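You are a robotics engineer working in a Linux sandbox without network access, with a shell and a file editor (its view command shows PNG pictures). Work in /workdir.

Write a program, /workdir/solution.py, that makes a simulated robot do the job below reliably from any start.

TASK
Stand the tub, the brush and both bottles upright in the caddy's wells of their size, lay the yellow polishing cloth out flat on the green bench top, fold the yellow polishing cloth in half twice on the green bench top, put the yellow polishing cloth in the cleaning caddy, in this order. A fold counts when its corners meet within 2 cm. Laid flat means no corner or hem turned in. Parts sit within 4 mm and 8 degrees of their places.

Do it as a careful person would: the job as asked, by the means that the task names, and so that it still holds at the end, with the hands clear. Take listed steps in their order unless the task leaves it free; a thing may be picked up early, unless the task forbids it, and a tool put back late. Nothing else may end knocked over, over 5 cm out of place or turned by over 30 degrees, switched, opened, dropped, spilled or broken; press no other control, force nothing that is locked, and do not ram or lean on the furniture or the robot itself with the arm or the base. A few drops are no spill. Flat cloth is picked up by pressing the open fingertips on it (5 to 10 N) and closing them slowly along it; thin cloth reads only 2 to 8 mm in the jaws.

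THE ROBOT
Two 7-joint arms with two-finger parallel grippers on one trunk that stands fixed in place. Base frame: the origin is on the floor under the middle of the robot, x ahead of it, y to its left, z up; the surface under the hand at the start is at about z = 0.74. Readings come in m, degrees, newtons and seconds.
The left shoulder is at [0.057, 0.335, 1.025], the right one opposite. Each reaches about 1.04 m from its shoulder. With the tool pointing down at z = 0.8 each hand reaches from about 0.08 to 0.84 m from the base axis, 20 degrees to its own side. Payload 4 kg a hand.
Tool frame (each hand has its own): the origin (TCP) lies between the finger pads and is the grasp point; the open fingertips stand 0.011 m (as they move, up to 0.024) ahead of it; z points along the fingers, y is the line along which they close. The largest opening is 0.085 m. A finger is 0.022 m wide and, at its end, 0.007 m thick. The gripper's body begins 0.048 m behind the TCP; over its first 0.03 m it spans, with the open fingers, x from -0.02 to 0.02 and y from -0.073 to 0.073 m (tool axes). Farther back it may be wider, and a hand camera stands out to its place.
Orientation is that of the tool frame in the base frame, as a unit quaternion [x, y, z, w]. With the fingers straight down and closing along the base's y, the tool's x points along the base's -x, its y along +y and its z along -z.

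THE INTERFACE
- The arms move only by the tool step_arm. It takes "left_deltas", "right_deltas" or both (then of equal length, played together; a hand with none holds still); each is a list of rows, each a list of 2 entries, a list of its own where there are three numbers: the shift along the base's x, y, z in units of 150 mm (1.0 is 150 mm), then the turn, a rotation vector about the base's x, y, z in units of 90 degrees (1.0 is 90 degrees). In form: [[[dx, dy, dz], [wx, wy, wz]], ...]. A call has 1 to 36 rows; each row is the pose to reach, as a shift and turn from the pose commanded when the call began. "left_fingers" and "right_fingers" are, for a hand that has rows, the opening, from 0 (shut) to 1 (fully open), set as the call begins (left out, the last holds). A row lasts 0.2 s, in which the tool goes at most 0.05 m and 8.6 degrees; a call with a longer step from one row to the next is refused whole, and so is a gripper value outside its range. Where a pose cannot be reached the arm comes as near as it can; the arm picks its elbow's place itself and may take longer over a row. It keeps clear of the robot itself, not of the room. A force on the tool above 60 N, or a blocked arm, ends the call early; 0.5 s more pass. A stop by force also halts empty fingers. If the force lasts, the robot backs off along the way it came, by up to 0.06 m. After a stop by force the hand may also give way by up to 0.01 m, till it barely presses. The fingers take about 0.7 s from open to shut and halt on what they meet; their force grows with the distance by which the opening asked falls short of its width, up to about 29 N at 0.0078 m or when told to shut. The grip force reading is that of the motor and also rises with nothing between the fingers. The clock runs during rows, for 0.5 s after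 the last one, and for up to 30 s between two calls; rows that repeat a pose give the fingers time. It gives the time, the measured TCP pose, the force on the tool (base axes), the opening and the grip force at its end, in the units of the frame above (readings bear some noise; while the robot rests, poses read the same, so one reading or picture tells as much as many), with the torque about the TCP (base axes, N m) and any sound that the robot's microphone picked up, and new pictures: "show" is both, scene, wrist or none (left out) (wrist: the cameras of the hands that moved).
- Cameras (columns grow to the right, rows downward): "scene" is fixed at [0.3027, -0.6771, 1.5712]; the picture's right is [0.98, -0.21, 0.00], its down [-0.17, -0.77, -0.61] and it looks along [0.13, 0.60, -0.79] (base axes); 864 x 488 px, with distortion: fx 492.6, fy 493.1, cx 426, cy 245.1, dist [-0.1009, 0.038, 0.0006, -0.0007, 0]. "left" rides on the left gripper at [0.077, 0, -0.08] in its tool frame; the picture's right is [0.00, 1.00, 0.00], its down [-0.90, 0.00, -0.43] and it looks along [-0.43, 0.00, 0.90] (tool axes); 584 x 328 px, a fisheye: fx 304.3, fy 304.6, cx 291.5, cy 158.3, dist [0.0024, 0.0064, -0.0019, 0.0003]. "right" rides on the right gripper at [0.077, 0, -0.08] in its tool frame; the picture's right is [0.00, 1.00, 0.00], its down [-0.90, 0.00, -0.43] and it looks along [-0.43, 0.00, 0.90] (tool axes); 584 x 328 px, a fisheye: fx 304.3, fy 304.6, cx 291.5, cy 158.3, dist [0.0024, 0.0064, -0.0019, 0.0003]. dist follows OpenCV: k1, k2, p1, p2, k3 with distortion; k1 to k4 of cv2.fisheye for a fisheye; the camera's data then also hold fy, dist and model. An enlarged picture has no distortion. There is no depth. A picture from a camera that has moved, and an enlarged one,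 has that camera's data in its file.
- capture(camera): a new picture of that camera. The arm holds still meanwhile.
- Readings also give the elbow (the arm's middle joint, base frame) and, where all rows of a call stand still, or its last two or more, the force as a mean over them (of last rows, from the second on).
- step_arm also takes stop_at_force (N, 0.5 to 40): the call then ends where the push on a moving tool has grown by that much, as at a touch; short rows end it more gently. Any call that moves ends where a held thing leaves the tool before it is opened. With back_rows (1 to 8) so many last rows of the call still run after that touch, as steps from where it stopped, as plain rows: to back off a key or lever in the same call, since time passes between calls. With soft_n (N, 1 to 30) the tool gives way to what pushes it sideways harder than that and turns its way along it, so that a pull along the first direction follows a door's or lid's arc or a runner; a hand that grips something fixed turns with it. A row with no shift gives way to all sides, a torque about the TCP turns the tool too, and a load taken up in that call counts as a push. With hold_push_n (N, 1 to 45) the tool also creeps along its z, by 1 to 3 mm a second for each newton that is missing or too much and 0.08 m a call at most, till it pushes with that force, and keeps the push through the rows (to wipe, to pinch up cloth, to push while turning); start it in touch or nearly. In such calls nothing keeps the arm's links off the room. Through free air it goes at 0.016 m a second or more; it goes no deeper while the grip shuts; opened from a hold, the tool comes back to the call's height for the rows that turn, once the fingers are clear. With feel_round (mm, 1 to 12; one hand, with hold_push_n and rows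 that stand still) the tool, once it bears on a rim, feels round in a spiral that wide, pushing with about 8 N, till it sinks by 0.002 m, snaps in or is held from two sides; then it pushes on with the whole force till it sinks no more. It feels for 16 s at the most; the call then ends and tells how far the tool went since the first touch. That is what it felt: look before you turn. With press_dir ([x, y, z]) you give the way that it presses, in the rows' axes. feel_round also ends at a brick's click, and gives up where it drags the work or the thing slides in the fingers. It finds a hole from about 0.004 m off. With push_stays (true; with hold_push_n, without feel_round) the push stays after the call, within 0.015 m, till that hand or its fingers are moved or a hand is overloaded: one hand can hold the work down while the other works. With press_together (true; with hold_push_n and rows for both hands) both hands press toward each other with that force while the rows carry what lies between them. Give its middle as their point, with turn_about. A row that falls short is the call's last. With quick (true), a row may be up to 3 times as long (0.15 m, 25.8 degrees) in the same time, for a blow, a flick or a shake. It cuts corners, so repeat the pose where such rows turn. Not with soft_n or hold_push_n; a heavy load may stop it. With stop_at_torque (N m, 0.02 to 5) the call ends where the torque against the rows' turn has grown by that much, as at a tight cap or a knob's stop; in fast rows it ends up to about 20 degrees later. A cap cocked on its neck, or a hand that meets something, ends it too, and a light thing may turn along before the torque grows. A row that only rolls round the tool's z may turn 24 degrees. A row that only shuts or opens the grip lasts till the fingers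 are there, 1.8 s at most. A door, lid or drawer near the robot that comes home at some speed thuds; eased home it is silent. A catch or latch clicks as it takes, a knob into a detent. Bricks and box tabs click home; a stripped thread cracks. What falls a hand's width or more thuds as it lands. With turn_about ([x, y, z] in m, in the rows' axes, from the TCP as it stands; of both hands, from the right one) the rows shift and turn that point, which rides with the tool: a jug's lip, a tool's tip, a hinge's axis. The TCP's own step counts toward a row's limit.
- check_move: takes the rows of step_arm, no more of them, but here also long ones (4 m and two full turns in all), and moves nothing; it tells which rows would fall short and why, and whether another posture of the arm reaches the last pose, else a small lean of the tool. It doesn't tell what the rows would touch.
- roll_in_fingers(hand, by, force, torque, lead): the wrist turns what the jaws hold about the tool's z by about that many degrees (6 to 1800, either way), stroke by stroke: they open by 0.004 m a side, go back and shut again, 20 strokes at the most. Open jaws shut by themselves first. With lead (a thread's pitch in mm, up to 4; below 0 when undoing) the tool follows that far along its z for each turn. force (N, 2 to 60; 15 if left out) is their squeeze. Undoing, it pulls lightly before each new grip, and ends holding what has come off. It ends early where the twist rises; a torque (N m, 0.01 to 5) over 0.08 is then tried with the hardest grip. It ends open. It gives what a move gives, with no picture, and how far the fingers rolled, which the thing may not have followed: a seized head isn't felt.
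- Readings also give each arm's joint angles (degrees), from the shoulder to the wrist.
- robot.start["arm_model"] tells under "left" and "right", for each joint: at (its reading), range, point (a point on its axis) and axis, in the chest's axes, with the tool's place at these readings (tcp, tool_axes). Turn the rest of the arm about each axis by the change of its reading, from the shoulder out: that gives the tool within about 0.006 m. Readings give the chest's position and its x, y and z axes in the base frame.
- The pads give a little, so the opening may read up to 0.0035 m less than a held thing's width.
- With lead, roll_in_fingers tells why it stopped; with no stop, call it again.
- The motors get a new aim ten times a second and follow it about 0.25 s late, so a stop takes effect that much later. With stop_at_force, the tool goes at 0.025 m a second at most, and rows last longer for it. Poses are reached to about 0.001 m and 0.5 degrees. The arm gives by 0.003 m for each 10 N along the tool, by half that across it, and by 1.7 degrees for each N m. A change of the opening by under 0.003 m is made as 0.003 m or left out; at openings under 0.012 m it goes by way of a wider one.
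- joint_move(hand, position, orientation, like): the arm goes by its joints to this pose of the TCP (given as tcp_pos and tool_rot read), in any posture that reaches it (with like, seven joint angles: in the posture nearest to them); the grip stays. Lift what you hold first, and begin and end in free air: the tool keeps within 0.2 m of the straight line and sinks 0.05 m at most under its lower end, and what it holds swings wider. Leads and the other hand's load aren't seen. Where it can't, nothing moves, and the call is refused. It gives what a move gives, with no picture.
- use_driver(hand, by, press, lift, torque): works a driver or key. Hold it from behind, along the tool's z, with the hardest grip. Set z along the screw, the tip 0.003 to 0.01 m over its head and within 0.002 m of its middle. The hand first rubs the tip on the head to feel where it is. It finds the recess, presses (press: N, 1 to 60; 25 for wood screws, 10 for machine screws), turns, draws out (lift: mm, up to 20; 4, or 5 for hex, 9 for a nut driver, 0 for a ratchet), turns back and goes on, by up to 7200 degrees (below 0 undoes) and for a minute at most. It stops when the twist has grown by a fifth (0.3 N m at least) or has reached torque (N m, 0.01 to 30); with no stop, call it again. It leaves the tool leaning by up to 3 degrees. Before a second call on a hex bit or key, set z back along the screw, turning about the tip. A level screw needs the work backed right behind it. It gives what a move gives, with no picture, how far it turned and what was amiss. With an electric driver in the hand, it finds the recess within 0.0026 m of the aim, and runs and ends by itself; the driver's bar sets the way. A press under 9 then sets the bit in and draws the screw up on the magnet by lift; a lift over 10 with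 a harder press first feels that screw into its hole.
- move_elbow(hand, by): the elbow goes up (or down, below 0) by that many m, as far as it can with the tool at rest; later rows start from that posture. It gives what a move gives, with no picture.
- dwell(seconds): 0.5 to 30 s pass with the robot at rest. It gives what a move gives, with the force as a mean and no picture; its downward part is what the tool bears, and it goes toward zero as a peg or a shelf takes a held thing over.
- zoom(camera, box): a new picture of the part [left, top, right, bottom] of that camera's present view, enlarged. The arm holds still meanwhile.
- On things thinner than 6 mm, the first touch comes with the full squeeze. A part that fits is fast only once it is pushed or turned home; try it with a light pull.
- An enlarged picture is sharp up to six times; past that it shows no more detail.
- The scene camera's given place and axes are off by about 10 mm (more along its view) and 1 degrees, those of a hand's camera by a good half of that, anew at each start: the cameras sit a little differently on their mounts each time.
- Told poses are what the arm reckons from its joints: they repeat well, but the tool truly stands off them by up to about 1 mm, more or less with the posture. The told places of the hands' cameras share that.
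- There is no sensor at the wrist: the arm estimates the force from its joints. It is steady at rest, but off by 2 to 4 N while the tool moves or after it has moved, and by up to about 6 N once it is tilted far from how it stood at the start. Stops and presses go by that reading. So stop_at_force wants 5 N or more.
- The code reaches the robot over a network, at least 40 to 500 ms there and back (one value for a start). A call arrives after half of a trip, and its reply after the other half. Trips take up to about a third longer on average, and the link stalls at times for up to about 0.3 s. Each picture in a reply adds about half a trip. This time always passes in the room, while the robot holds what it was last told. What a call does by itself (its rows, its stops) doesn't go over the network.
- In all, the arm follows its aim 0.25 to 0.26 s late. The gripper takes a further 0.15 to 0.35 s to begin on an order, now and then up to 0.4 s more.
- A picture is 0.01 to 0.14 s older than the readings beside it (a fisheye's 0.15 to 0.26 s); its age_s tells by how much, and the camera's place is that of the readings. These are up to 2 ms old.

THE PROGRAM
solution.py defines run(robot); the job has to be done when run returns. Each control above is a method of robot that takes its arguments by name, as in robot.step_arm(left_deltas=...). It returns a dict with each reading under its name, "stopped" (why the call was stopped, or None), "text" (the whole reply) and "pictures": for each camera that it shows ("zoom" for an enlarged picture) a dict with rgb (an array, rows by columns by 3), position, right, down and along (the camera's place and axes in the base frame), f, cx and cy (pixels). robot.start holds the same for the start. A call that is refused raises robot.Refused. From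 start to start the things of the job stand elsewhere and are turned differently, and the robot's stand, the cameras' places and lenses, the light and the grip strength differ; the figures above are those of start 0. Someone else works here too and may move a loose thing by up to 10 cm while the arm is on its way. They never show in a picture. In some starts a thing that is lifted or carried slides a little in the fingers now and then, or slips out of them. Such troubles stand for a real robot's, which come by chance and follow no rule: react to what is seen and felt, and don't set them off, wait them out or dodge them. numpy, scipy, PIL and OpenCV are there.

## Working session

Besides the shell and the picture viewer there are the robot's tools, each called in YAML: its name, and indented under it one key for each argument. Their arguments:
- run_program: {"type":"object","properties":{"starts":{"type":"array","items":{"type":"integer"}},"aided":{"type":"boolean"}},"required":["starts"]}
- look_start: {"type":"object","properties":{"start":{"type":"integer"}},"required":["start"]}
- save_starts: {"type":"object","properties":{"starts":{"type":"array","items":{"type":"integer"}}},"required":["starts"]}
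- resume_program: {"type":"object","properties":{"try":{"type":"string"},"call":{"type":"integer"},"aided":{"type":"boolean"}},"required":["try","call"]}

Start 0 reads:
t: 0.0
left_tcp_pos: [0.4885, 0.2384, 0.9904]
left_tool_rot: [-0.001, 1.0, 0.0, 0.0]
left_wrist_force: [0.0, 0.0, 0.0]
left_torque: [0.0, 0.0, 0.0]
left_finger_gap: 0.0851
left_gripper_force: 0.1
left_joint angles: [-30.2, 40.2, -74.8, 90.3, 39.3, 80.0, 131.7]
left_elbow: [0.2852, 0.4729, 1.3502]
right_tcp_pos: [0.521, -0.1508, 0.9873]
right_tool_rot: [-0.002, 1.0, 0.0, 0.0]
right_wrist_force: [0.0, 0.0, 0.0]
right_torque: [0.0, 0.0, 0.0]
right_finger_gap: 0.0851
right_gripper_force: 0.1
right_joint angles: [0.8, 32.0, -34.1, 79.8, 18.0, 73.7, 144.3]
right_elbow: [0.28, -0.3331, 1.3841]
chest position: [0.0001, 0.0001, 1.0247]
chest axes: [[1.0, 0.0004, 0.0], [-0.0004, 1.0, 0.0], [0.0, 0.0, 1.0]]
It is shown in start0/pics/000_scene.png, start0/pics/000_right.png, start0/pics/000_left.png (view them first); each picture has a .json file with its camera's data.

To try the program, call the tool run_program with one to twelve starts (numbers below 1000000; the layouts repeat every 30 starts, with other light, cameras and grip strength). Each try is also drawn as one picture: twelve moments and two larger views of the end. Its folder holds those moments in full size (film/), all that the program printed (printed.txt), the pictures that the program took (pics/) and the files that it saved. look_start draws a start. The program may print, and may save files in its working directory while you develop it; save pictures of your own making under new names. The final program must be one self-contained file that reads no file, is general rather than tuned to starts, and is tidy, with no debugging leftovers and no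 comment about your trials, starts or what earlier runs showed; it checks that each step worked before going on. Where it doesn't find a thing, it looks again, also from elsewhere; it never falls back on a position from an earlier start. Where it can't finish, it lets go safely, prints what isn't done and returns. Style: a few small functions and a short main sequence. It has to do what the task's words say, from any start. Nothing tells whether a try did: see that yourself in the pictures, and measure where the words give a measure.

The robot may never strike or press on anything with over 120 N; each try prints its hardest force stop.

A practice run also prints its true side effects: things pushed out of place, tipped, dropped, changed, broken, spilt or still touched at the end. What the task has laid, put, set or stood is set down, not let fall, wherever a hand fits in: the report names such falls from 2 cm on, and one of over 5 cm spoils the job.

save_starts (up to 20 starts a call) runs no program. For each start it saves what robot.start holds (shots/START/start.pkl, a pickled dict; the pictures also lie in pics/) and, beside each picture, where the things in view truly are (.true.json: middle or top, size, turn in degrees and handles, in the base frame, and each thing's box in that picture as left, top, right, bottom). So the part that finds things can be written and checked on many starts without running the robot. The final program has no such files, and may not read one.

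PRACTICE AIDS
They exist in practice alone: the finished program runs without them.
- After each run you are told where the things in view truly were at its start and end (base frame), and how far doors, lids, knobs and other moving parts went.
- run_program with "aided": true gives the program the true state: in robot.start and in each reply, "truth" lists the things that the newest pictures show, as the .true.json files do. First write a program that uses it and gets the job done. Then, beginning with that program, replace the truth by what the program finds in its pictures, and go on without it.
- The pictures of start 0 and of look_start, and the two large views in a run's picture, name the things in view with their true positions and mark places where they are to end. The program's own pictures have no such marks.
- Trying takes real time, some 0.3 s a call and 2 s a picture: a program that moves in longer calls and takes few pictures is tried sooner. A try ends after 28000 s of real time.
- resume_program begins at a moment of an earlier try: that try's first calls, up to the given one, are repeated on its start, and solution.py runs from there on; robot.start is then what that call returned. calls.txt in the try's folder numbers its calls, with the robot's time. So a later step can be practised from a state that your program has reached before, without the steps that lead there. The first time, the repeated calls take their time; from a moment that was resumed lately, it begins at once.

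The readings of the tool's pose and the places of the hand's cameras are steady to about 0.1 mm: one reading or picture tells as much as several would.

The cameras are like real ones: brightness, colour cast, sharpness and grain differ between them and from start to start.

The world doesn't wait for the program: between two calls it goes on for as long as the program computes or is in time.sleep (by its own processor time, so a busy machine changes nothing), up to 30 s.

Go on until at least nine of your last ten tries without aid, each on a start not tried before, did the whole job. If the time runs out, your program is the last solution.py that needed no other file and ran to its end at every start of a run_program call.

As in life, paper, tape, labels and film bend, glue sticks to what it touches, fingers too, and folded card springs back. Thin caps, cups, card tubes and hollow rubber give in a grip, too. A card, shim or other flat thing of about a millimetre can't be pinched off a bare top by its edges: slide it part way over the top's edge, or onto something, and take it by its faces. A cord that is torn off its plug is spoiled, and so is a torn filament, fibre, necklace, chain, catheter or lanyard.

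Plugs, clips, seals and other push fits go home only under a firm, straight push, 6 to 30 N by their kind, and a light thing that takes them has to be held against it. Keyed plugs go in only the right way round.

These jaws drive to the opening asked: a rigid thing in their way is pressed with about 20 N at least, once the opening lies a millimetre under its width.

```bash
cd /workdir; ls -laR . | head -50; cat start0/pics/*.json; nproc; free -g; python3 -c "import cv2, scipy, numpy; print(cv2.__version__, scipy.__version__, numpy.__version__)"; pip list 2>/dev/null
```

```text
.:
total 16
drwxr-xr-x  4 agent agent 4096 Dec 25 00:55 .
drwxr-xr-x 22 root  root  4096 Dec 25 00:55 ..
drwxr-xr-x  2 agent agent 4096 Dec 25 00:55 pics
drwxr-xr-x  3 agent agent 4096 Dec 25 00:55 start0

./pics:
total 8
drwxr-xr-x 2 agent agent 4096 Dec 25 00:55 .
drwxr-xr-x 4 agent agent 4096 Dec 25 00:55 ..

./start0:
total 12
drwxr-xr-x 3 agent agent 4096 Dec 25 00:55 .
drwxr-xr-x 4 agent agent 4096 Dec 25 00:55 ..
drwxr-xr-x 2 agent agent 4096 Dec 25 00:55 pics

./start0/pics:
total 1088
drwxr-xr-x 2 agent agent   4096 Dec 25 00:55 .
drwxr-xr-x 3 agent agent   4096 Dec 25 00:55 ..
-rw-r--r-- 1 agent agent    269 Jan  1  1970 000_left.json
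-rw-r--r-- 1 agent agent 220643 Jan  1  1970 000_left.png
-rw-r--r-- 1 agent agent    270 Jan  1  1970 000_right.json
-rw-r--r-- 1 agent agent 235565 Jan  1  1970 000_right.png
-rw-r--r-- 1 agent agent    275 Jan  1  1970 000_scene.json
-rw-r--r-- 1 agent agent 634025 Jan  1  1970 000_scene.png
{"position": [0.4113, 0.2378, 1.0702], "right": [-0.0008, 1.0, 0.0012], "down": [0.9025, 0.0002, 0.4306], "along": [0.4306, 0.0013, -0.9025], "f": 304.3, "cx": 291.5, "cy": 158.3, "fy": 304.6, "dist": [0.0024, 0.0064, -0.0019, 0.0003], "model": "fisheye", "age_s": 0.2}{"position": [0.4434, -0.151, 1.0666], "right": [-0.0031, 1.0, 0.0003], "down": [0.9029, 0.0026, 0.4297], "along": [0.4297, 0.0016, -0.9029], "f": 304.3, "cx": 291.5, "cy": 158.3, "fy": 304.6, "dist": [0.0024, 0.0064, -0.0019, 0.0003], "model": "fisheye", "age_s": 0.23}{"position": [0.3027, -0.6771, 1.5712], "right": [0.9777, -0.2101, 0.0], "down": [-0.1657, -0.7713, -0.6145], "along": [0.1291, 0.6007, -0.789], "f": 492.6, "cx": 426.0, "cy": 245.1, "fy": 493.1, "dist": [-0.1009, 0.038, 0.0006, -0.0007, 0], "model": "radial", "age_s": 0.05}2
               total        used        free      shared  buff/cache   available
Mem:               3           0           3           0           0           3
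Swap:              0           0           0
4.12.0 1.16.1 2.3.5
```

View /workdir/start0/pics/000_scene.png

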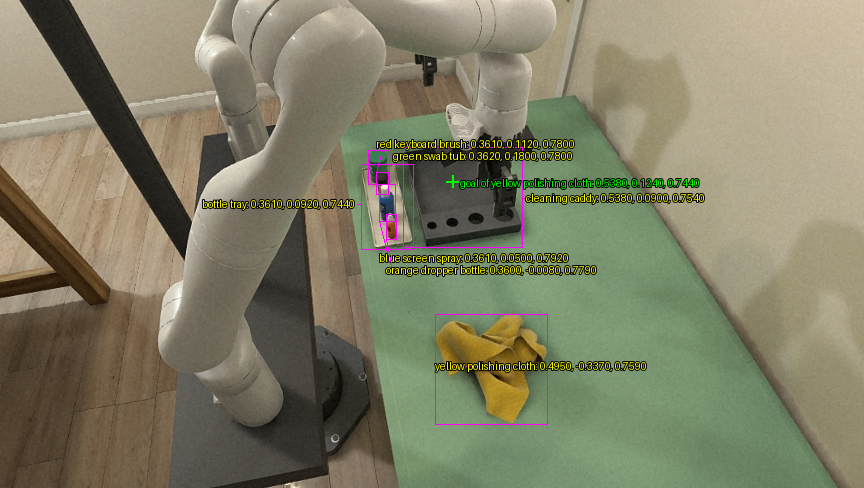

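View /workdir/start0/pics/000_right.png

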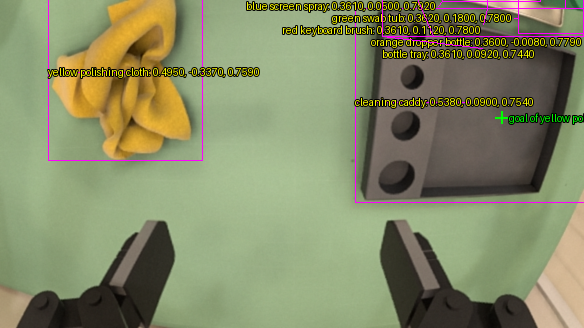

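View /workdir/start0/pics/000_left.png

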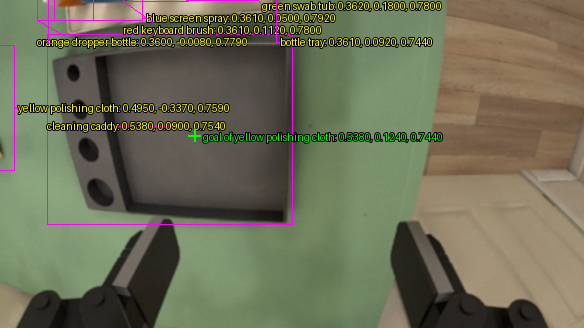

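save_starts:
  starts: [0,1,2,3,4,5,6,7,8,9,10,11,12,13,14,15,16,17,18,19]

```text
shots/0: start.pkl, pics/000_scene.true.json, pics/000_right.true.json, pics/000_left.true.json
shots/1: start.pkl, pics/000_scene.true.json, pics/000_right.true.json, pics/000_left.true.json
shots/2: start.pkl, pics/000_scene.true.json, pics/000_right.true.json, pics/000_left.true.json
shots/3: start.pkl, pics/000_scene.true.json, pics/000_right.true.json, pics/000_left.true.json
shots/4: start.pkl, pics/000_scene.true.json, pics/000_right.true.json, pics/000_left.true.json
shots/5: start.pkl, pics/000_scene.true.json, pics/000_right.true.json, pics/000_left.true.json
shots/6: start.pkl, pics/000_scene.true.json, pics/000_right.true.json, pics/000_left.true.json
shots/7: start.pkl, pics/000_scene.true.json, pics/000_right.true.json, pics/000_left.true.json
shots/8: start.pkl, pics/000_scene.true.json, pics/000_right.true.json, pics/000_left.true.json
shots/9: start.pkl, pics/000_scene.true.json, pics/000_right.true.json, pics/000_left.true.json
shots/10: start.pkl, pics/000_scene.true.json, pics/000_right.true.json, pics/000_left.true.json
shots/11: start.pkl, pics/000_scene.true.json, pics/000_right.true.json, pics/000_left.true.json
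shots/12: start.pkl, pics/000_scene.true.json, pics/000_right.true.json, pics/000_left.true.json
shots/13: start.pkl, pics/000_scene.true.json, pics/000_right.true.json, pics/000_left.true.json
shots/14: start.pkl, pics/000_scene.true.json, pics/000_right.true.json, pics/000_left.true.json
shots/15: start.pkl, pics/000_scene.true.json, pics/000_right.true.json, pics/000_left.true.json
shots/16: start.pkl, pics/000_scene.true.json, pics/000_right.true.json, pics/000_left.true.json
shots/17: start.pkl, pics/000_scene.true.json, pics/000_right.true.json, pics/000_left.true.json
shots/18: start.pkl, pics/000_scene.true.json, pics/000_right.true.json, pics/000_left.true.json
shots/19: start.pkl, pics/000_scene.true.json, pics/000_right.true.json, pics/000_left.true.json
```

```bash
cd /workdir; ls -la shots/0 shots/0/pics; cat shots/0/pics/000_scene.true.json; echo; python3 -c "
import pickle,pprint
d=pickle.load(open('shots/0/start.pkl','rb'))
for k,v in d.items():
    if k=='pictures':
        for c,p in v.items(): print(c,{a:(b if a!='rgb' else b.shape) for a,b in p.items()})
    else: print(k,':',v)
"; python3 -c "import matplotlib" ; which gcc g++ cc; python3 --version; python3 -c "help('modules')" 2>/dev/null | tail -80
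```

```text
shots/0:
total 2376
drwxr-xr-x  3 agent agent    4096 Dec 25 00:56 .
drwxr-xr-x 22 agent agent    4096 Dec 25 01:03 ..
drwxr-xr-x  2 agent agent    4096 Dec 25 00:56 pics
-rw-r--r--  1 agent agent 2419187 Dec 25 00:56 start.pkl

shots/0/pics:
total 1116
drwxr-xr-x 2 agent agent   4096 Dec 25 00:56 .
drwxr-xr-x 3 agent agent   4096 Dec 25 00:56 ..
-rw-r--r-- 1 agent agent    269 Jan  1  1970 000_left.json
-rw-r--r-- 1 agent agent 210466 Jan  1  1970 000_left.png
-rw-r--r-- 1 agent agent   1613 Jan  1  1970 000_left.true.json
-rw-r--r-- 1 agent agent    270 Jan  1  1970 000_right.json
-rw-r--r-- 1 agent agent 230218 Jan  1  1970 000_right.png
-rw-r--r-- 1 agent agent   1619 Jan  1  1970 000_right.true.json
-rw-r--r-- 1 agent agent    275 Jan  1  1970 000_scene.json
-rw-r--r-- 1 agent agent 660540 Jan  1  1970 000_scene.png
-rw-r--r-- 1 agent agent   1628 Jan  1  1970 000_scene.true.json
{"time_s": 0.0, "things": [{"name": "cleaning caddy", "centre": [0.538, 0.09, 0.754], "size": [0.292, 0.216, 0.028], "yaw": -91.0, "tilt": 0, "foot_top_z": [0.74, 0.768], "box": [403, 147, 522, 247]}, {"name": "green swab tub", "centre": [0.362, 0.18, 0.78], "size": [0.045, 0.044, 0.072], "yaw": -91.0, "tilt": 0, "foot_top_z": [0.744, 0.816], "box": [368, 150, 389, 184]}, {"name": "blue screen spray", "centre": [0.361, 0.05, 0.792], "size": [0.033, 0.032, 0.096], "yaw": -91.0, "tilt": 0, "foot_top_z": [0.744, 0.84], "box": [379, 184, 395, 221]}, {"name": "red keyboard brush", "centre": [0.361, 0.112, 0.78], "size": [0.026, 0.025, 0.073], "yaw": -91.0, "tilt": 0, "foot_top_z": [0.744, 0.817], "box": [376, 172, 388, 194]}, {"name": "orange dropper bottle", "centre": [0.36, -0.008, 0.779], "size": [0.02, 0.02, 0.07], "yaw": -91.0, "tilt": 0, "foot_top_z": [0.744, 0.814], "box": [386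, 214, 396, 239]}, {"name": "yellow polishing cloth", "centre": [0.495, -0.337, 0.759], "corners": [[0.404, -0.267, 0.748], [0.454, -0.437, 0.746], [0.585, -0.361, 0.767], [0.572, -0.266, 0.741]], "top_z": 0.803, "own_corners": [[0.562, -0.36, 0.741], [0.572, -0.266, 0.741], [0.405, -0.354, 0.741], [0.491, -0.463, 0.741]], "lies_open": 0.25, "box": [435, 314, 547, 424]}, {"name": "green bench top", "top": [0.63, -0.355, 0.74], "size": [1.51, 0.68], "yaw": -90.0}, {"name": "cleaning caddy", "top": [0.538, 0.124, 0.744], "size": [0.212, 0.204], "yaw": -91.0}, {"name": "bottle tray", "centre": [0.361, 0.092, 0.744], "size": [0.256, 0.084, 0.009], "yaw": -91.0, "tilt": 0, "foot_top_z": [0.74, 0.749], "box": [361, 164, 413, 249]}]}
stopped : None
text : t: 0.0
left_tcp_pos: [0.4885, 0.2384, 0.9904]
left_tool_rot: [-0.001, 1.0, 0.0, 0.0]
left_wrist_force: [0.0, 0.0, 0.0]
left_torque: [0.0, 0.0, 0.0]
left_finger_gap: 0.0851
left_gripper_force: 0.1
left_joint angles: [-30.2, 40.2, -74.8, 90.3, 39.3, 80.0, 131.7]
left_elbow: [0.2852, 0.4729, 1.3502]
right_tcp_pos: [0.521, -0.1508, 0.9873]
right_tool_rot: [-0.002, 1.0, 0.0, 0.0]
right_wrist_force: [0.0, 0.0, 0.0]
right_torque: [0.0, 0.0, 0.0]
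right_finger_gap: 0.0851
right_gripper_force: 0.1
right_joint angles: [0.8, 32.0, -34.1, 79.8, 18.0, 73.7, 144.3]
right_elbow: [0.28, -0.3331, 1.3841]
chest position: [0.0001, 0.0001, 1.0247]
chest axes: [[1.0, 0.0004, 0.0], [-0.0004, 1.0, 0.0], [0.0, 0.0, 1.0]]
t : 0.0
left_tcp_pos : [0.4885, 0.2384, 0.9904]
left_tool_rot : [-0.001, 1.0, 0.0, 0.0]
left_wrist_force : [0.0, 0.0, 0.0]
left_torque : [0.0, 0.0, 0.0]
left_finger_gap : 0.0851
left_gripper_force : 0.1
left_joint angles : [-30.2, 40.2, -74.8, 90.3, 39.3, 80.0, 131.7]
left_elbow : [0.2852, 0.4729, 1.3502]
right_tcp_pos : [0.521, -0.1508, 0.9873]
right_tool_rot : [-0.002, 1.0, 0.0, 0.0]
right_wrist_force : [0.0, 0.0, 0.0]
right_torque : [0.0, 0.0, 0.0]
right_finger_gap : 0.0851
right_gripper_force : 0.1
right_joint angles : [0.8, 32.0, -34.1, 79.8, 18.0, 73.7, 144.3]
right_elbow : [0.28, -0.3331, 1.3841]
chest position : [0.0001, 0.0001, 1.0247]
chest axes : [[1.0, 0.0004, 0.0], [-0.0004, 1.0, 0.0], [0.0, 0.0, 1.0]]
scene {'position': array([ 0.3027, -0.6771,  1.5712]), 'right': array([ 0.9777, -0.2101,  0.    ]), 'down': array([-0.1657, -0.7713, -0.6145]), 'along': array([ 0.1291,  0.6007, -0.789 ]), 'f': 492.6, 'cx': 426.0, 'cy': 245.1, 'fy': 493.1, 'dist': array([-0.1009,  0.038 ,  0.0006, -0.0007,  0.    ]), 'model': 'radial', 'age_s': 0.05, 'rgb': (488, 864, 3)}
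right {'position': array([ 0.4434, -0.151 ,  1.0666]), 'right': array([-3.1e-03,  1.0e+00,  3.0e-04]), 'down': array([0.9029, 0.0026, 0.4297]), 'along': array([ 0.4297,  0.0016, -0.9029]), 'f': 304.3, 'cx': 291.5, 'cy': 158.3, 'fy': 304.6, 'dist': array([ 0.0024,  0.0064, -0.0019,  0.0003]), 'model': 'fisheye', 'age_s': 0.23, 'rgb': (328, 584, 3)}
left {'position': array([0.4113, 0.2378, 1.0702]), 'right': array([-8.0e-04,  1.0e+00,  1.2e-03]), 'down': array([9.025e-01, 2.000e-04, 4.306e-01]), 'along': array([ 0.4306,  0.0013, -0.9025]), 'f': 304.3, 'cx': 291.5, 'cy': 158.3, 'fy': 304.6, 'dist': array([ 0.0024,  0.0064, -0.0019,  0.0003]), 'model': 'fisheye', 'age_s': 0.2, 'rgb': (328, 584, 3)}
arm_model : {'left': {'at': [-30.25, 40.19, -74.81, 90.27, 39.27, 80.05, 131.73], 'range': [[-175.0, 175.0], [-126.0, 126.0], [-175.0, 175.0], [2.0, 145.0], [-175.0, 175.0], [-117.0, 117.0], [-175.0, 175.0]], 'point': [[0.06, 0.33, -0.1284], [0.0573, 0.3346, 0.0], [0.1714, 0.4085, 0.1607], [0.2854, 0.4731, 0.3254], [0.419, 0.3162, 0.2934], [0.4884, 0.2383, 0.2751], [0.4885, 0.2383, 0.1076]], 'axis': [[0.0, 0.0, -1.0], [-0.5037, 0.8639, 0.0], [0.5575, 0.3251, 0.7639], [0.5049, 0.5977, -0.6228], [0.6564, -0.7344, -0.1726], [0.7457, 0.6663, 0.0009], [0.0008, 0.0004, -1.0]], 'slides': [False, False, False, False, False, False, False], 'tcp': [0.4886, 0.2383, -0.0344], 'tool_axes': [[-1.0, -0.001, -0.0008], [-0.001, 1.0, 0.0004], [0.0008, 0.0004, -1.0]]}, 'right': {'at': [0.82, 32.0, -34.06, 79.78, 18.04, 73.65, 144.29], 'range': [[-175.0, 175.0], [-126.0, 126.0], [-175.0, 175.0], [2.0, 145.0], [-175.0, 175.0], [-117.0, 117.0], [-175.0, 175.0]], 'point': [[0.06, -0.33, -0.1284], [0.0601, -0.3354, 0.0], [0.1716, -0.3402, 0.1784], [0.28, -0.3333, 0.3587], [0.4389, -0.2109, 0.3019], [0.5212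, -0.1512, 0.2721], [0.5211, -0.1511, 0.1046]], 'axis': [[0.0, 0.0, 1.0], [-0.0143, 0.9999, 0.0], [-0.5298, -0.0076, -0.8481], [-0.4867, 0.8216, 0.2968], [-0.7775, -0.5623, 0.2816], [-0.5861, 0.8102, -0.0004], [-0.0001, 0.0004, 1.0]], 'slides': [False, False, False, False, False, False, False], 'tcp': [0.5211, -0.1512, -0.0374], 'tool_axes': [[-1.0, -0.0031, -0.0001], [-0.0031, 1.0, -0.0004], [0.0001, -0.0004, -1.0]]}}
Python 3.13.15
__future__          _string             fileinput           resource
__hello__           _strptime           fnmatch             rlcompleter
__phello__          _struct             fractions           robot_link
_abc                _suggestions        fsspec              runpy
_aix_support        _symtable           ftplib              sched
_android_support    _sysconfig          functools           scipy
_apple_support      _sysconfigdata__linux_x86_64-linux-gnu gc                  secrets
_ast                _testbuffer         genericpath         select
_asyncio            _testcapi           getopt              selectors
_bisect             _testclinic         getpass             shelve
_blake2             _testclinic_limited gettext             shlex
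_bz2                _testexternalinspection glfw                shutil
_codecs             _testimportmultiple glob                signal
_codecs_cn          _testinternalcapi   graphlib            site
_codecs_hk          _testlimitedcapi    grp                 smtplib
_codecs_iso2022     _testmultiphase     gzip                socket
_codecs_jp          _testsinglephase    hashlib             socketserver
_codecs_kr          _thread             heapq               sqlite3
_codecs_tw          _threading_local    hmac                sre_compile
_collections        _tokenize           html                sre_constants
_collections_abc    _tracemalloc        http                sre_parse
_colorize           _typing             idlelib             ssl
_compat_pickle      _uuid               imaplib             stat
_compression        _warnings           importlib           statistics
_contextvars        _weakref            importlib_resources string
_csv                _weakrefset         inspect             stringprep
_ctypes             _xxtestfuzz         io                  struct
_ctypes_test        _zoneinfo           ipaddress           subprocess
_curses             abc                 itertools           symtable
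_curses_panel       absl                json                sys
_datetime           antigravity         keyword             sysconfig
_dbm                argparse            linecache           syslog
_decimal            array               locale              tabnanny
_elementtree        ast                 logging             tarfile
_functools          asyncio             lzma                tempfile
_gdbm               atexit              mailbox             termios
_hashlib            base64              marshal             test
_heapq              bdb                 math                textwrap
_imp                binascii            mimetypes           this
_interpchannels     bisect              mmap                threading
_interpqueues       builtins            modulefinder        time
_interpreters       bz2                 mujoco              timeit
_io                 cProfile            multiprocessing     tkinter
_ios_support        calendar            netrc               token
_json               cmath               ntpath              tokenize
_locale             cmd                 nturl2path          tomllib
_lsprof             code                numbers             trace
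_lzma               codecs              numpy               traceback
_markupbase         codeop              opcode              tracemalloc
_md5                collections         operator            tty
_multibytecodec     colorsys            optparse            turtle
_multiprocessing    compileall          os                  turtledemo
_opcode             concurrent          pathlib             types
_opcode_metadata    configparser        pdb                 typing
_operator           contextlib          pickle              typing_extensions
_osx_support        contextvars         pickletools         unicodedata
_pickle             copy                pkgutil             unittest
_posixshmem         copyreg             platform            urllib
_posixsubprocess    csv                 plistlib            uuid
_py_abc             ctypes              poplib              venv
_pydatetime         curses              posix               warnings
_pydecimal          cv2                 posixpath           wave
_pyio               dataclasses         pprint              weakref
_pylong             datetime            profile             webbrowser
_pyrepl             dbm                 pstats              wsgiref
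_queue              decimal             pty                 xml
_random             difflib             pwd                 xmlrpc
_sha1               dis                 py_compile          xxlimited
_sha2               doctest             pyclbr              xxlimited_35
_sha3               email               pydoc               xxsubtype
_signal             encodings           pydoc_data          zipapp
_sitebuiltins       ensurepip           pyexpat             zipfile
_socket             enum                queue               zipimport
_sqlite3            errno               quopri              zipp
_sre                etils               random              zlib
_ssl                faulthandler        re                  zoneinfo

Enter any module name to get more help.  Or, type "modules spam" to search
for modules whose name or summary contain the string "spam".
Traceback (most recent call last):
  File "<string>", line 1, in <module>
    import matplotlib
ModuleNotFoundError: No module named 'matplotlib'
which: no gcc in (/usr/local/sbin:/usr/local/bin:/usr/sbin:/usr/bin:/sbin:/bin)
which: no g++ in (/usr/local/sbin:/usr/local/bin:/usr/sbin:/usr/bin:/sbin:/bin)
which: no cc in (/usr/local/sbin:/usr/local/bin:/usr/sbin:/usr/bin:/sbin:/bin)
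```

save_starts:
  starts: [20,21,22,23,24,25,26,27,28,29]

```text
shots/20: start.pkl, pics/000_scene.true.json, pics/000_right.true.json, pics/000_left.true.json
shots/21: start.pkl, pics/000_scene.true.json, pics/000_right.true.json, pics/000_left.true.json
shots/22: start.pkl, pics/000_scene.true.json, pics/000_right.true.json, pics/000_left.true.json
shots/23: start.pkl, pics/000_scene.true.json, pics/000_right.true.json, pics/000_left.true.json
shots/24: start.pkl, pics/000_scene.true.json, pics/000_right.true.json, pics/000_left.true.json
shots/25: start.pkl, pics/000_scene.true.json, pics/000_right.true.json, pics/000_left.true.json
shots/26: start.pkl, pics/000_scene.true.json, pics/000_right.true.json, pics/000_left.true.json
shots/27: start.pkl, pics/000_scene.true.json, pics/000_right.true.json, pics/000_left.true.json
shots/28: start.pkl, pics/000_scene.true.json, pics/000_right.true.json, pics/000_left.true.json
shots/29: start.pkl, pics/000_scene.true.json, pics/000_right.true.json, pics/000_left.true.json
```

```bash
cd /workdir; python3 -c "
import json,pickle,numpy as np
for s in range(30):
    T={}
    for c in ['scene','left','right']:
        for t in json.load(open(f'shots/{s}/pics/000_{c}.true.json'))['things']:
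            T[t['name']+('_top' if 'top' in t else '')]=t
    d=pickle.load(open(f'shots/{s}/start.pkl','rb'))
    print('==',s,'cam',d['pictures']['scene']['position'],d['pictures']['scene']['along'],'L',d['left_tcp_pos'],'R',d['right_tcp_pos'], d['chest position'])
    for k,t in T.items():
        print('   ',k,t.get('centre',t.get('top')),t.get('size'),t.get('yaw'),t.get('lies_open',''),t.get('top_z',''))
" > layouts.txt; head -130 layouts.txt
python3 -c "
import cv2,numpy as np
for k in range(3):
    ims=[cv2.resize(cv2.imread(f'shots/{s}/pics/000_scene.png'),(648,366),interpolation=cv2.INTER_AREA) for s in range(k*10,k*10+10)]
    for i,im in enumerate(ims): cv2.putText(im,str(k*10+i),(5,25),0,1,(0,0,255),2)
    ims+= [ims[0]*0]*2
    cv2.imwrite(f'pics/sheet{k}.png',np.vstack([np.hstack(ims[i*3:i*3+3]) for i in range(4)]))
"
```

```text
== 0 cam [ 0.3027 -0.6771  1.5712] [ 0.1291  0.6007 -0.789 ] L [0.4885, 0.2384, 0.9904] R [0.521, -0.1508, 0.9873] [0.0001, 0.0001, 1.0247]
    cleaning caddy [0.538, 0.09, 0.754] [0.292, 0.216, 0.028] -91.0  
    green swab tub [0.362, 0.18, 0.78] [0.045, 0.044, 0.072] -91.0  
    blue screen spray [0.361, 0.05, 0.792] [0.033, 0.032, 0.096] -91.0  
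    red keyboard brush [0.361, 0.112, 0.78] [0.026, 0.025, 0.073] -91.0  
    orange dropper bottle [0.36, -0.008, 0.779] [0.02, 0.02, 0.07] -91.0  
    yellow polishing cloth [0.495, -0.337, 0.759] None None 0.25 0.803
    green bench top_top [0.63, -0.355, 0.74] [1.51, 0.68] -90.0  
    cleaning caddy_top [0.538, 0.124, 0.744] [0.212, 0.204] -91.0  
    bottle tray [0.361, 0.092, 0.744] [0.256, 0.084, 0.009] -91.0  
== 1 cam [ 0.5824 -0.6908  1.5113] [-0.1685  0.626  -0.7614] L [0.5086, 0.308, 0.9952] R [0.4446, -0.1178, 1.0671] [0.0001, 0.0, 1.0247]
    cleaning caddy [0.447, 0.107, 0.754] [0.292, 0.216, 0.028] -92.0  
    green swab tub [0.26, 0.196, 0.78] [0.045, 0.044, 0.072] -94.0  
    blue screen spray [0.251, 0.067, 0.792] [0.033, 0.032, 0.096] -94.0  
    red keyboard brush [0.255, 0.129, 0.78] [0.026, 0.025, 0.073] -94.0  
    orange dropper bottle [0.248, 0.009, 0.779] [0.02, 0.02, 0.07] -94.0  
    yellow polishing cloth [0.395, -0.287, 0.759] None None 0.25 0.803
    green bench top_top [0.53, -0.305, 0.74] [1.51, 0.68] -90.0  
    cleaning caddy_top [0.448, 0.141, 0.744] [0.212, 0.204] -92.0  
    bottle tray [0.254, 0.109, 0.744] [0.256, 0.084, 0.009] -94.0  
== 2 cam [ 0.4513 -0.7719  1.4798] [ 0.04    0.7078 -0.7052] L [0.4749, 0.2645, 1.0249] R [0.5282, -0.1298, 1.0288] [0.0, -0.0, 1.0248]
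    cleaning caddy [0.489, 0.108, 0.754] [0.292, 0.216, 0.028] -89.0  
    green swab tub [0.318, 0.208, 0.78] [0.045, 0.044, 0.072] -90.0  
    blue screen spray [0.318, 0.078, 0.792] [0.033, 0.032, 0.096] -90.0  
    red keyboard brush [0.318, 0.14, 0.78] [0.026, 0.025, 0.073] -90.0  
    orange dropper bottle [0.318, 0.02, 0.779] [0.02, 0.02, 0.07] -90.0  
    yellow polishing cloth [0.445, -0.287, 0.759] None None 0.25 0.803
    green bench top_top [0.58, -0.305, 0.74] [1.51, 0.68] -90.0  
    cleaning caddy_top [0.488, 0.142, 0.744] [0.212, 0.204] -89.0  
    bottle tray [0.318, 0.12, 0.744] [0.256, 0.084, 0.009] -90.0  
== 3 cam [ 0.7868 -0.4206  1.6291] [-0.2026  0.4239 -0.8828] L [0.5408, 0.3935, 1.0071] R [0.3736, -0.0415, 1.0444] [0.0001, -0.0002, 1.0248]
    cleaning caddy [0.553, 0.17, 0.754] [0.292, 0.216, 0.028] -91.0  
    green swab tub [0.357, 0.254, 0.78] [0.045, 0.044, 0.072] -90.0  
    blue screen spray [0.357, 0.124, 0.792] [0.033, 0.032, 0.096] -90.0  
    red keyboard brush [0.357, 0.186, 0.78] [0.026, 0.025, 0.073] -90.0  
    orange dropper bottle [0.358, 0.066, 0.779] [0.02, 0.02, 0.07] -90.0  
    yellow polishing cloth [0.495, -0.237, 0.759] None None 0.25 0.803
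    green bench top_top [0.63, -0.255, 0.74] [1.51, 0.68] -90.0  
    cleaning caddy_top [0.554, 0.204, 0.744] [0.212, 0.204] -91.0  
    bottle tray [0.357, 0.166, 0.744] [0.256, 0.084, 0.009] -90.0  
== 4 cam [ 0.5243 -0.87    1.4128] [-0.1212  0.7658 -0.6316] L [0.5095, 0.188, 1.0186] R [0.4218, -0.184, 1.0795] [0.0001, 0.0, 1.0246]
    cleaning caddy [0.44, 0.063, 0.754] [0.292, 0.216, 0.028] -92.0  
    green swab tub [0.258, 0.167, 0.78] [0.045, 0.044, 0.072] -92.0  
    blue screen spray [0.252, 0.037, 0.792] [0.033, 0.032, 0.096] -92.0  
    red keyboard brush [0.255, 0.099, 0.78] [0.026, 0.025, 0.073] -92.0  
    orange dropper bottle [0.25, -0.021, 0.779] [0.02, 0.02, 0.07] -92.0  
    yellow polishing cloth [0.395, -0.337, 0.759] None None 0.25 0.803
    green bench top_top [0.53, -0.355, 0.74] [1.51, 0.68] -90.0  
    cleaning caddy_top [0.441, 0.097, 0.744] [0.212, 0.204] -92.0  
    bottle tray [0.254, 0.079, 0.744] [0.256, 0.084, 0.009] -92.0  
== 5 cam [0.857  0.3885 1.5868] [-0.3667 -0.3864 -0.8463] L [0.4678, 0.2766, 1.0254] R [0.5269, -0.1335, 0.9849] [0.0002, 0.0001, 1.0249]
    cleaning caddy [0.555, 0.17, 0.754] [0.292, 0.216, 0.028] -90.0  
    green swab tub [0.361, 0.256, 0.78] [0.045, 0.044, 0.072] -90.0  
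    blue screen spray [0.361, 0.126, 0.792] [0.033, 0.032, 0.096] -90.0  
    red keyboard brush [0.361, 0.188, 0.78] [0.026, 0.025, 0.073] -90.0  
    orange dropper bottle [0.36, 0.068, 0.779] [0.02, 0.02, 0.07] -90.0  
    yellow polishing cloth [0.495, -0.237, 0.759] None None 0.25 0.803
    green bench top_top [0.63, -0.255, 0.74] [1.51, 0.68] -90.0  
    cleaning caddy_top [0.555, 0.204, 0.744] [0.212, 0.204] -90.0  
    bottle tray [0.361, 0.168, 0.744] [0.256, 0.084, 0.009] -90.0  
== 6 cam [-0.1483  0.3504  1.3676] [ 0.7731 -0.3059 -0.5556] L [0.5045, 0.3726, 1.0265] R [0.4522, -0.0841, 1.0411] [-0.0, -0.0001, 1.0248]
    cleaning caddy [0.549, 0.18, 0.754] [0.292, 0.216, 0.028] -90.0  
    green swab tub [0.351, 0.28, 0.78] [0.045, 0.044, 0.072] -88.0  
    blue screen spray [0.355, 0.15, 0.792] [0.033, 0.032, 0.096] -88.0  
    red keyboard brush [0.353, 0.212, 0.78] [0.026, 0.025, 0.073] -88.0  
    orange dropper bottle [0.357, 0.092, 0.779] [0.02, 0.02, 0.07] -88.0  
    yellow polishing cloth [0.495, -0.237, 0.759] None None 0.25 0.803
    green bench top_top [0.63, -0.255, 0.74] [1.51, 0.68] -90.0  
    cleaning caddy_top [0.549, 0.214, 0.744] [0.212, 0.204] -90.0  
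    bottle tray [0.354, 0.192, 0.744] [0.256, 0.084, 0.009] -88.0  
== 7 cam [ 0.4092 -0.7495  1.382 ] [-0.0367  0.787  -0.6159] L [0.4728, 0.4057, 1.0648] R [0.3744, -0.0357, 1.0243] [0.0004, 0.0001, 1.0247]
    cleaning caddy [0.44, 0.168, 0.754] [0.292, 0.216, 0.028] -88.0  
    green swab tub [0.268, 0.258, 0.78] [0.045, 0.044, 0.072] -90.0  
    blue screen spray [0.268, 0.128, 0.792] [0.033, 0.032, 0.096] -90.0  
    red keyboard brush [0.268, 0.19, 0.78] [0.026, 0.025, 0.073] -90.0  
    orange dropper bottle [0.268, 0.07, 0.779] [0.02, 0.02, 0.07] -90.0  
    yellow polishing cloth [0.395, -0.237, 0.759] None None 0.25 0.803
    green bench top_top [0.53, -0.255, 0.74] [1.51, 0.68] -90.0  
    cleaning caddy_top [0.439, 0.202, 0.744] [0.212, 0.204] -88.0  
    bottle tray [0.268, 0.17, 0.744] [0.256, 0.084, 0.009] -90.0  
== 8 cam [0.833  0.5674 1.4723] [-0.289  -0.6231 -0.7268] L [0.4598, 0.2894, 1.0237] R [0.5276, -0.1296, 1.008] [-0.0001, -0.0, 1.0249]
    cleaning caddy [0.6, 0.162, 0.754] [0.292, 0.216, 0.028] -90.0  
    green swab tub [0.403, 0.246, 0.78] [0.045, 0.044, 0.072] -90.0  
    blue screen spray [0.404, 0.116, 0.792] [0.033, 0.032, 0.096] -90.0  
    red keyboard brush [0.404, 0.178, 0.78] [0.026, 0.025, 0.073] -90.0  
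    orange dropper bottle [0.405, 0.058, 0.779] [0.02, 0.02, 0.07] -90.0  
    yellow polishing cloth [0.545, -0.237, 0.759] None None 0.25 0.803
    green bench top_top [0.68, -0.255, 0.74] [1.51, 0.68] -90.0  
    cleaning caddy_top [0.6, 0.196, 0.744] [0.212, 0.204] -90.0  
    bottle tray [0.404, 0.158, 0.744] [0.256, 0.084, 0.009] -90.0  
== 9 cam [0.1465 0.6083 1.4051] [ 0.4265 -0.6243 -0.6545] L [0.4597, 0.2902, 1.0567] R [0.3731, -0.051, 1.0633] [-0.0001, 0.0001, 1.0249]
    cleaning caddy [0.502, 0.157, 0.754] [0.292, 0.216, 0.028] -88.0  
    green swab tub [0.311, 0.287, 0.78] [0.045, 0.044, 0.072] -88.0  
    blue screen spray [0.315, 0.157, 0.792] [0.033, 0.032, 0.096] -88.0  
    red keyboard brush [0.313, 0.219, 0.78] [0.026, 0.025, 0.073] -88.0  
    orange dropper bottle [0.317, 0.099, 0.779] [0.02, 0.02, 0.07] -88.0  
    yellow polishing cloth [0.445, -0.237, 0.759] None None 0.25 0.803
    green bench top_top [0.58, -0.255, 0.74] [1.51, 0.68] -90.0  
    cleaning caddy_top [0.501, 0.191, 0.744] [0.212, 0.204] -88.0  
    bottle tray [0.314, 0.199, 0.744] [0.256, 0.084, 0.009] -88.0  
== 10 cam [ 0.7744 -0.6211  1.358 ] [-0.3464  0.7431 -0.5725] L [0.4221, 0.4834, 1.081] R [0.3765, 0.0031, 0.9872] [-0.0001, -0.0, 1.0249]
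    cleaning caddy [0.437, 0.266, 0.754] [0.292, 0.216, 0.028] -90.0  
    green swab tub [0.263, 0.325, 0.78] [0.045, 0.044, 0.072] -89.0  
    blue screen spray [0.265, 0.195, 0.792] [0.033, 0.032, 0.096] -89.0  
    red keyboard brush [0.264, 0.257, 0.78] [0.026, 0.025, 0.073] -89.0  
    orange dropper bottle [0.266, 0.137, 0.779] [0.02, 0.02, 0.07] -89.0  
    yellow polishing cloth [0.395, -0.187, 0.759] None None 0.25 0.803
    green bench top_top [0.53, -0.205, 0.74] [1.51, 0.68] -90.0  
    cleaning caddy_top [0.437, 0.3, 0.744] [0.212, 0.204] -90.0  
    bottle tray [0.264, 0.237, 0.744] [0.256, 0.084, 0.009] -89.0  
== 11 cam [0.8003 0.5207 1.5522] [-0.333  -0.4856 -0.8083] L [0.435, 0.3249, 1.0786] R [0.3737, -0.0454, 1.09] [0.0002, -0.0002, 1.0248]
    cleaning caddy [0.555, 0.22, 0.754] [0.292, 0.216, 0.028] -90.0  
    green swab tub [0.363, 0.331, 0.78] [0.045, 0.044, 0.072] -90.0  
    blue screen spray [0.362, 0.201, 0.792] [0.033, 0.032, 0.096] -90.0  
    red keyboard brush [0.363, 0.263, 0.78] [0.026, 0.025, 0.073] -90.0  
    orange dropper bottle [0.362, 0.143, 0.779] [0.02, 0.02, 0.07] -90.0  
    yellow polishing cloth [0.495, -0.187, 0.759] None None 0.25 0.803
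    green bench top_top [0.63, -0.205, 0.74] [1.51, 0.68] -90.0  
    cleaning caddy_top [0.555, 0.254, 0.744] [0.212, 0.204] -90.0  
    bottle tray [0.362, 0.243, 0.744] [0.256, 0.084, 0.009] -90.0  
== 12 cam [ 0.7463 -0.6263  1.4464] [-0.3193  0.6657 -0.6744] L [0.4354, 0.3257, 1.0747] R [0.3727, -0.0511, 1.0346] [0.0002, -0.0001, 1.025]
    cleaning caddy [0.443, 0.207, 0.754] [0.292, 0.216, 0.028] -91.0  
    green swab tub [0.257, 0.243, 0.78] [0.045, 0.044, 0.072] -93.0  
    blue screen spray [0.25, 0.113, 0.792] [0.033, 0.032, 0.096] -93.0  
    red keyboard brush [0.253, 0.175, 0.78] [0.026, 0.025, 0.073] -93.0  
    orange dropper bottle [0.247, 0.055, 0.779] [0.02, 0.02, 0.07] -93.0  
    yellow polishing cloth [0.395, -0.237, 0.759] None None 0.25 0.803
    green bench top_top [0.53, -0.255, 0.74] [1.51, 0.68] -90.0  
    cleaning caddy_top [0.444, 0.241, 0.744] [0.212, 0.204] -91.0  
    bottle tray [0.252, 0.155, 0.744] [0.256, 0.084, 0.009] -93.0  
```

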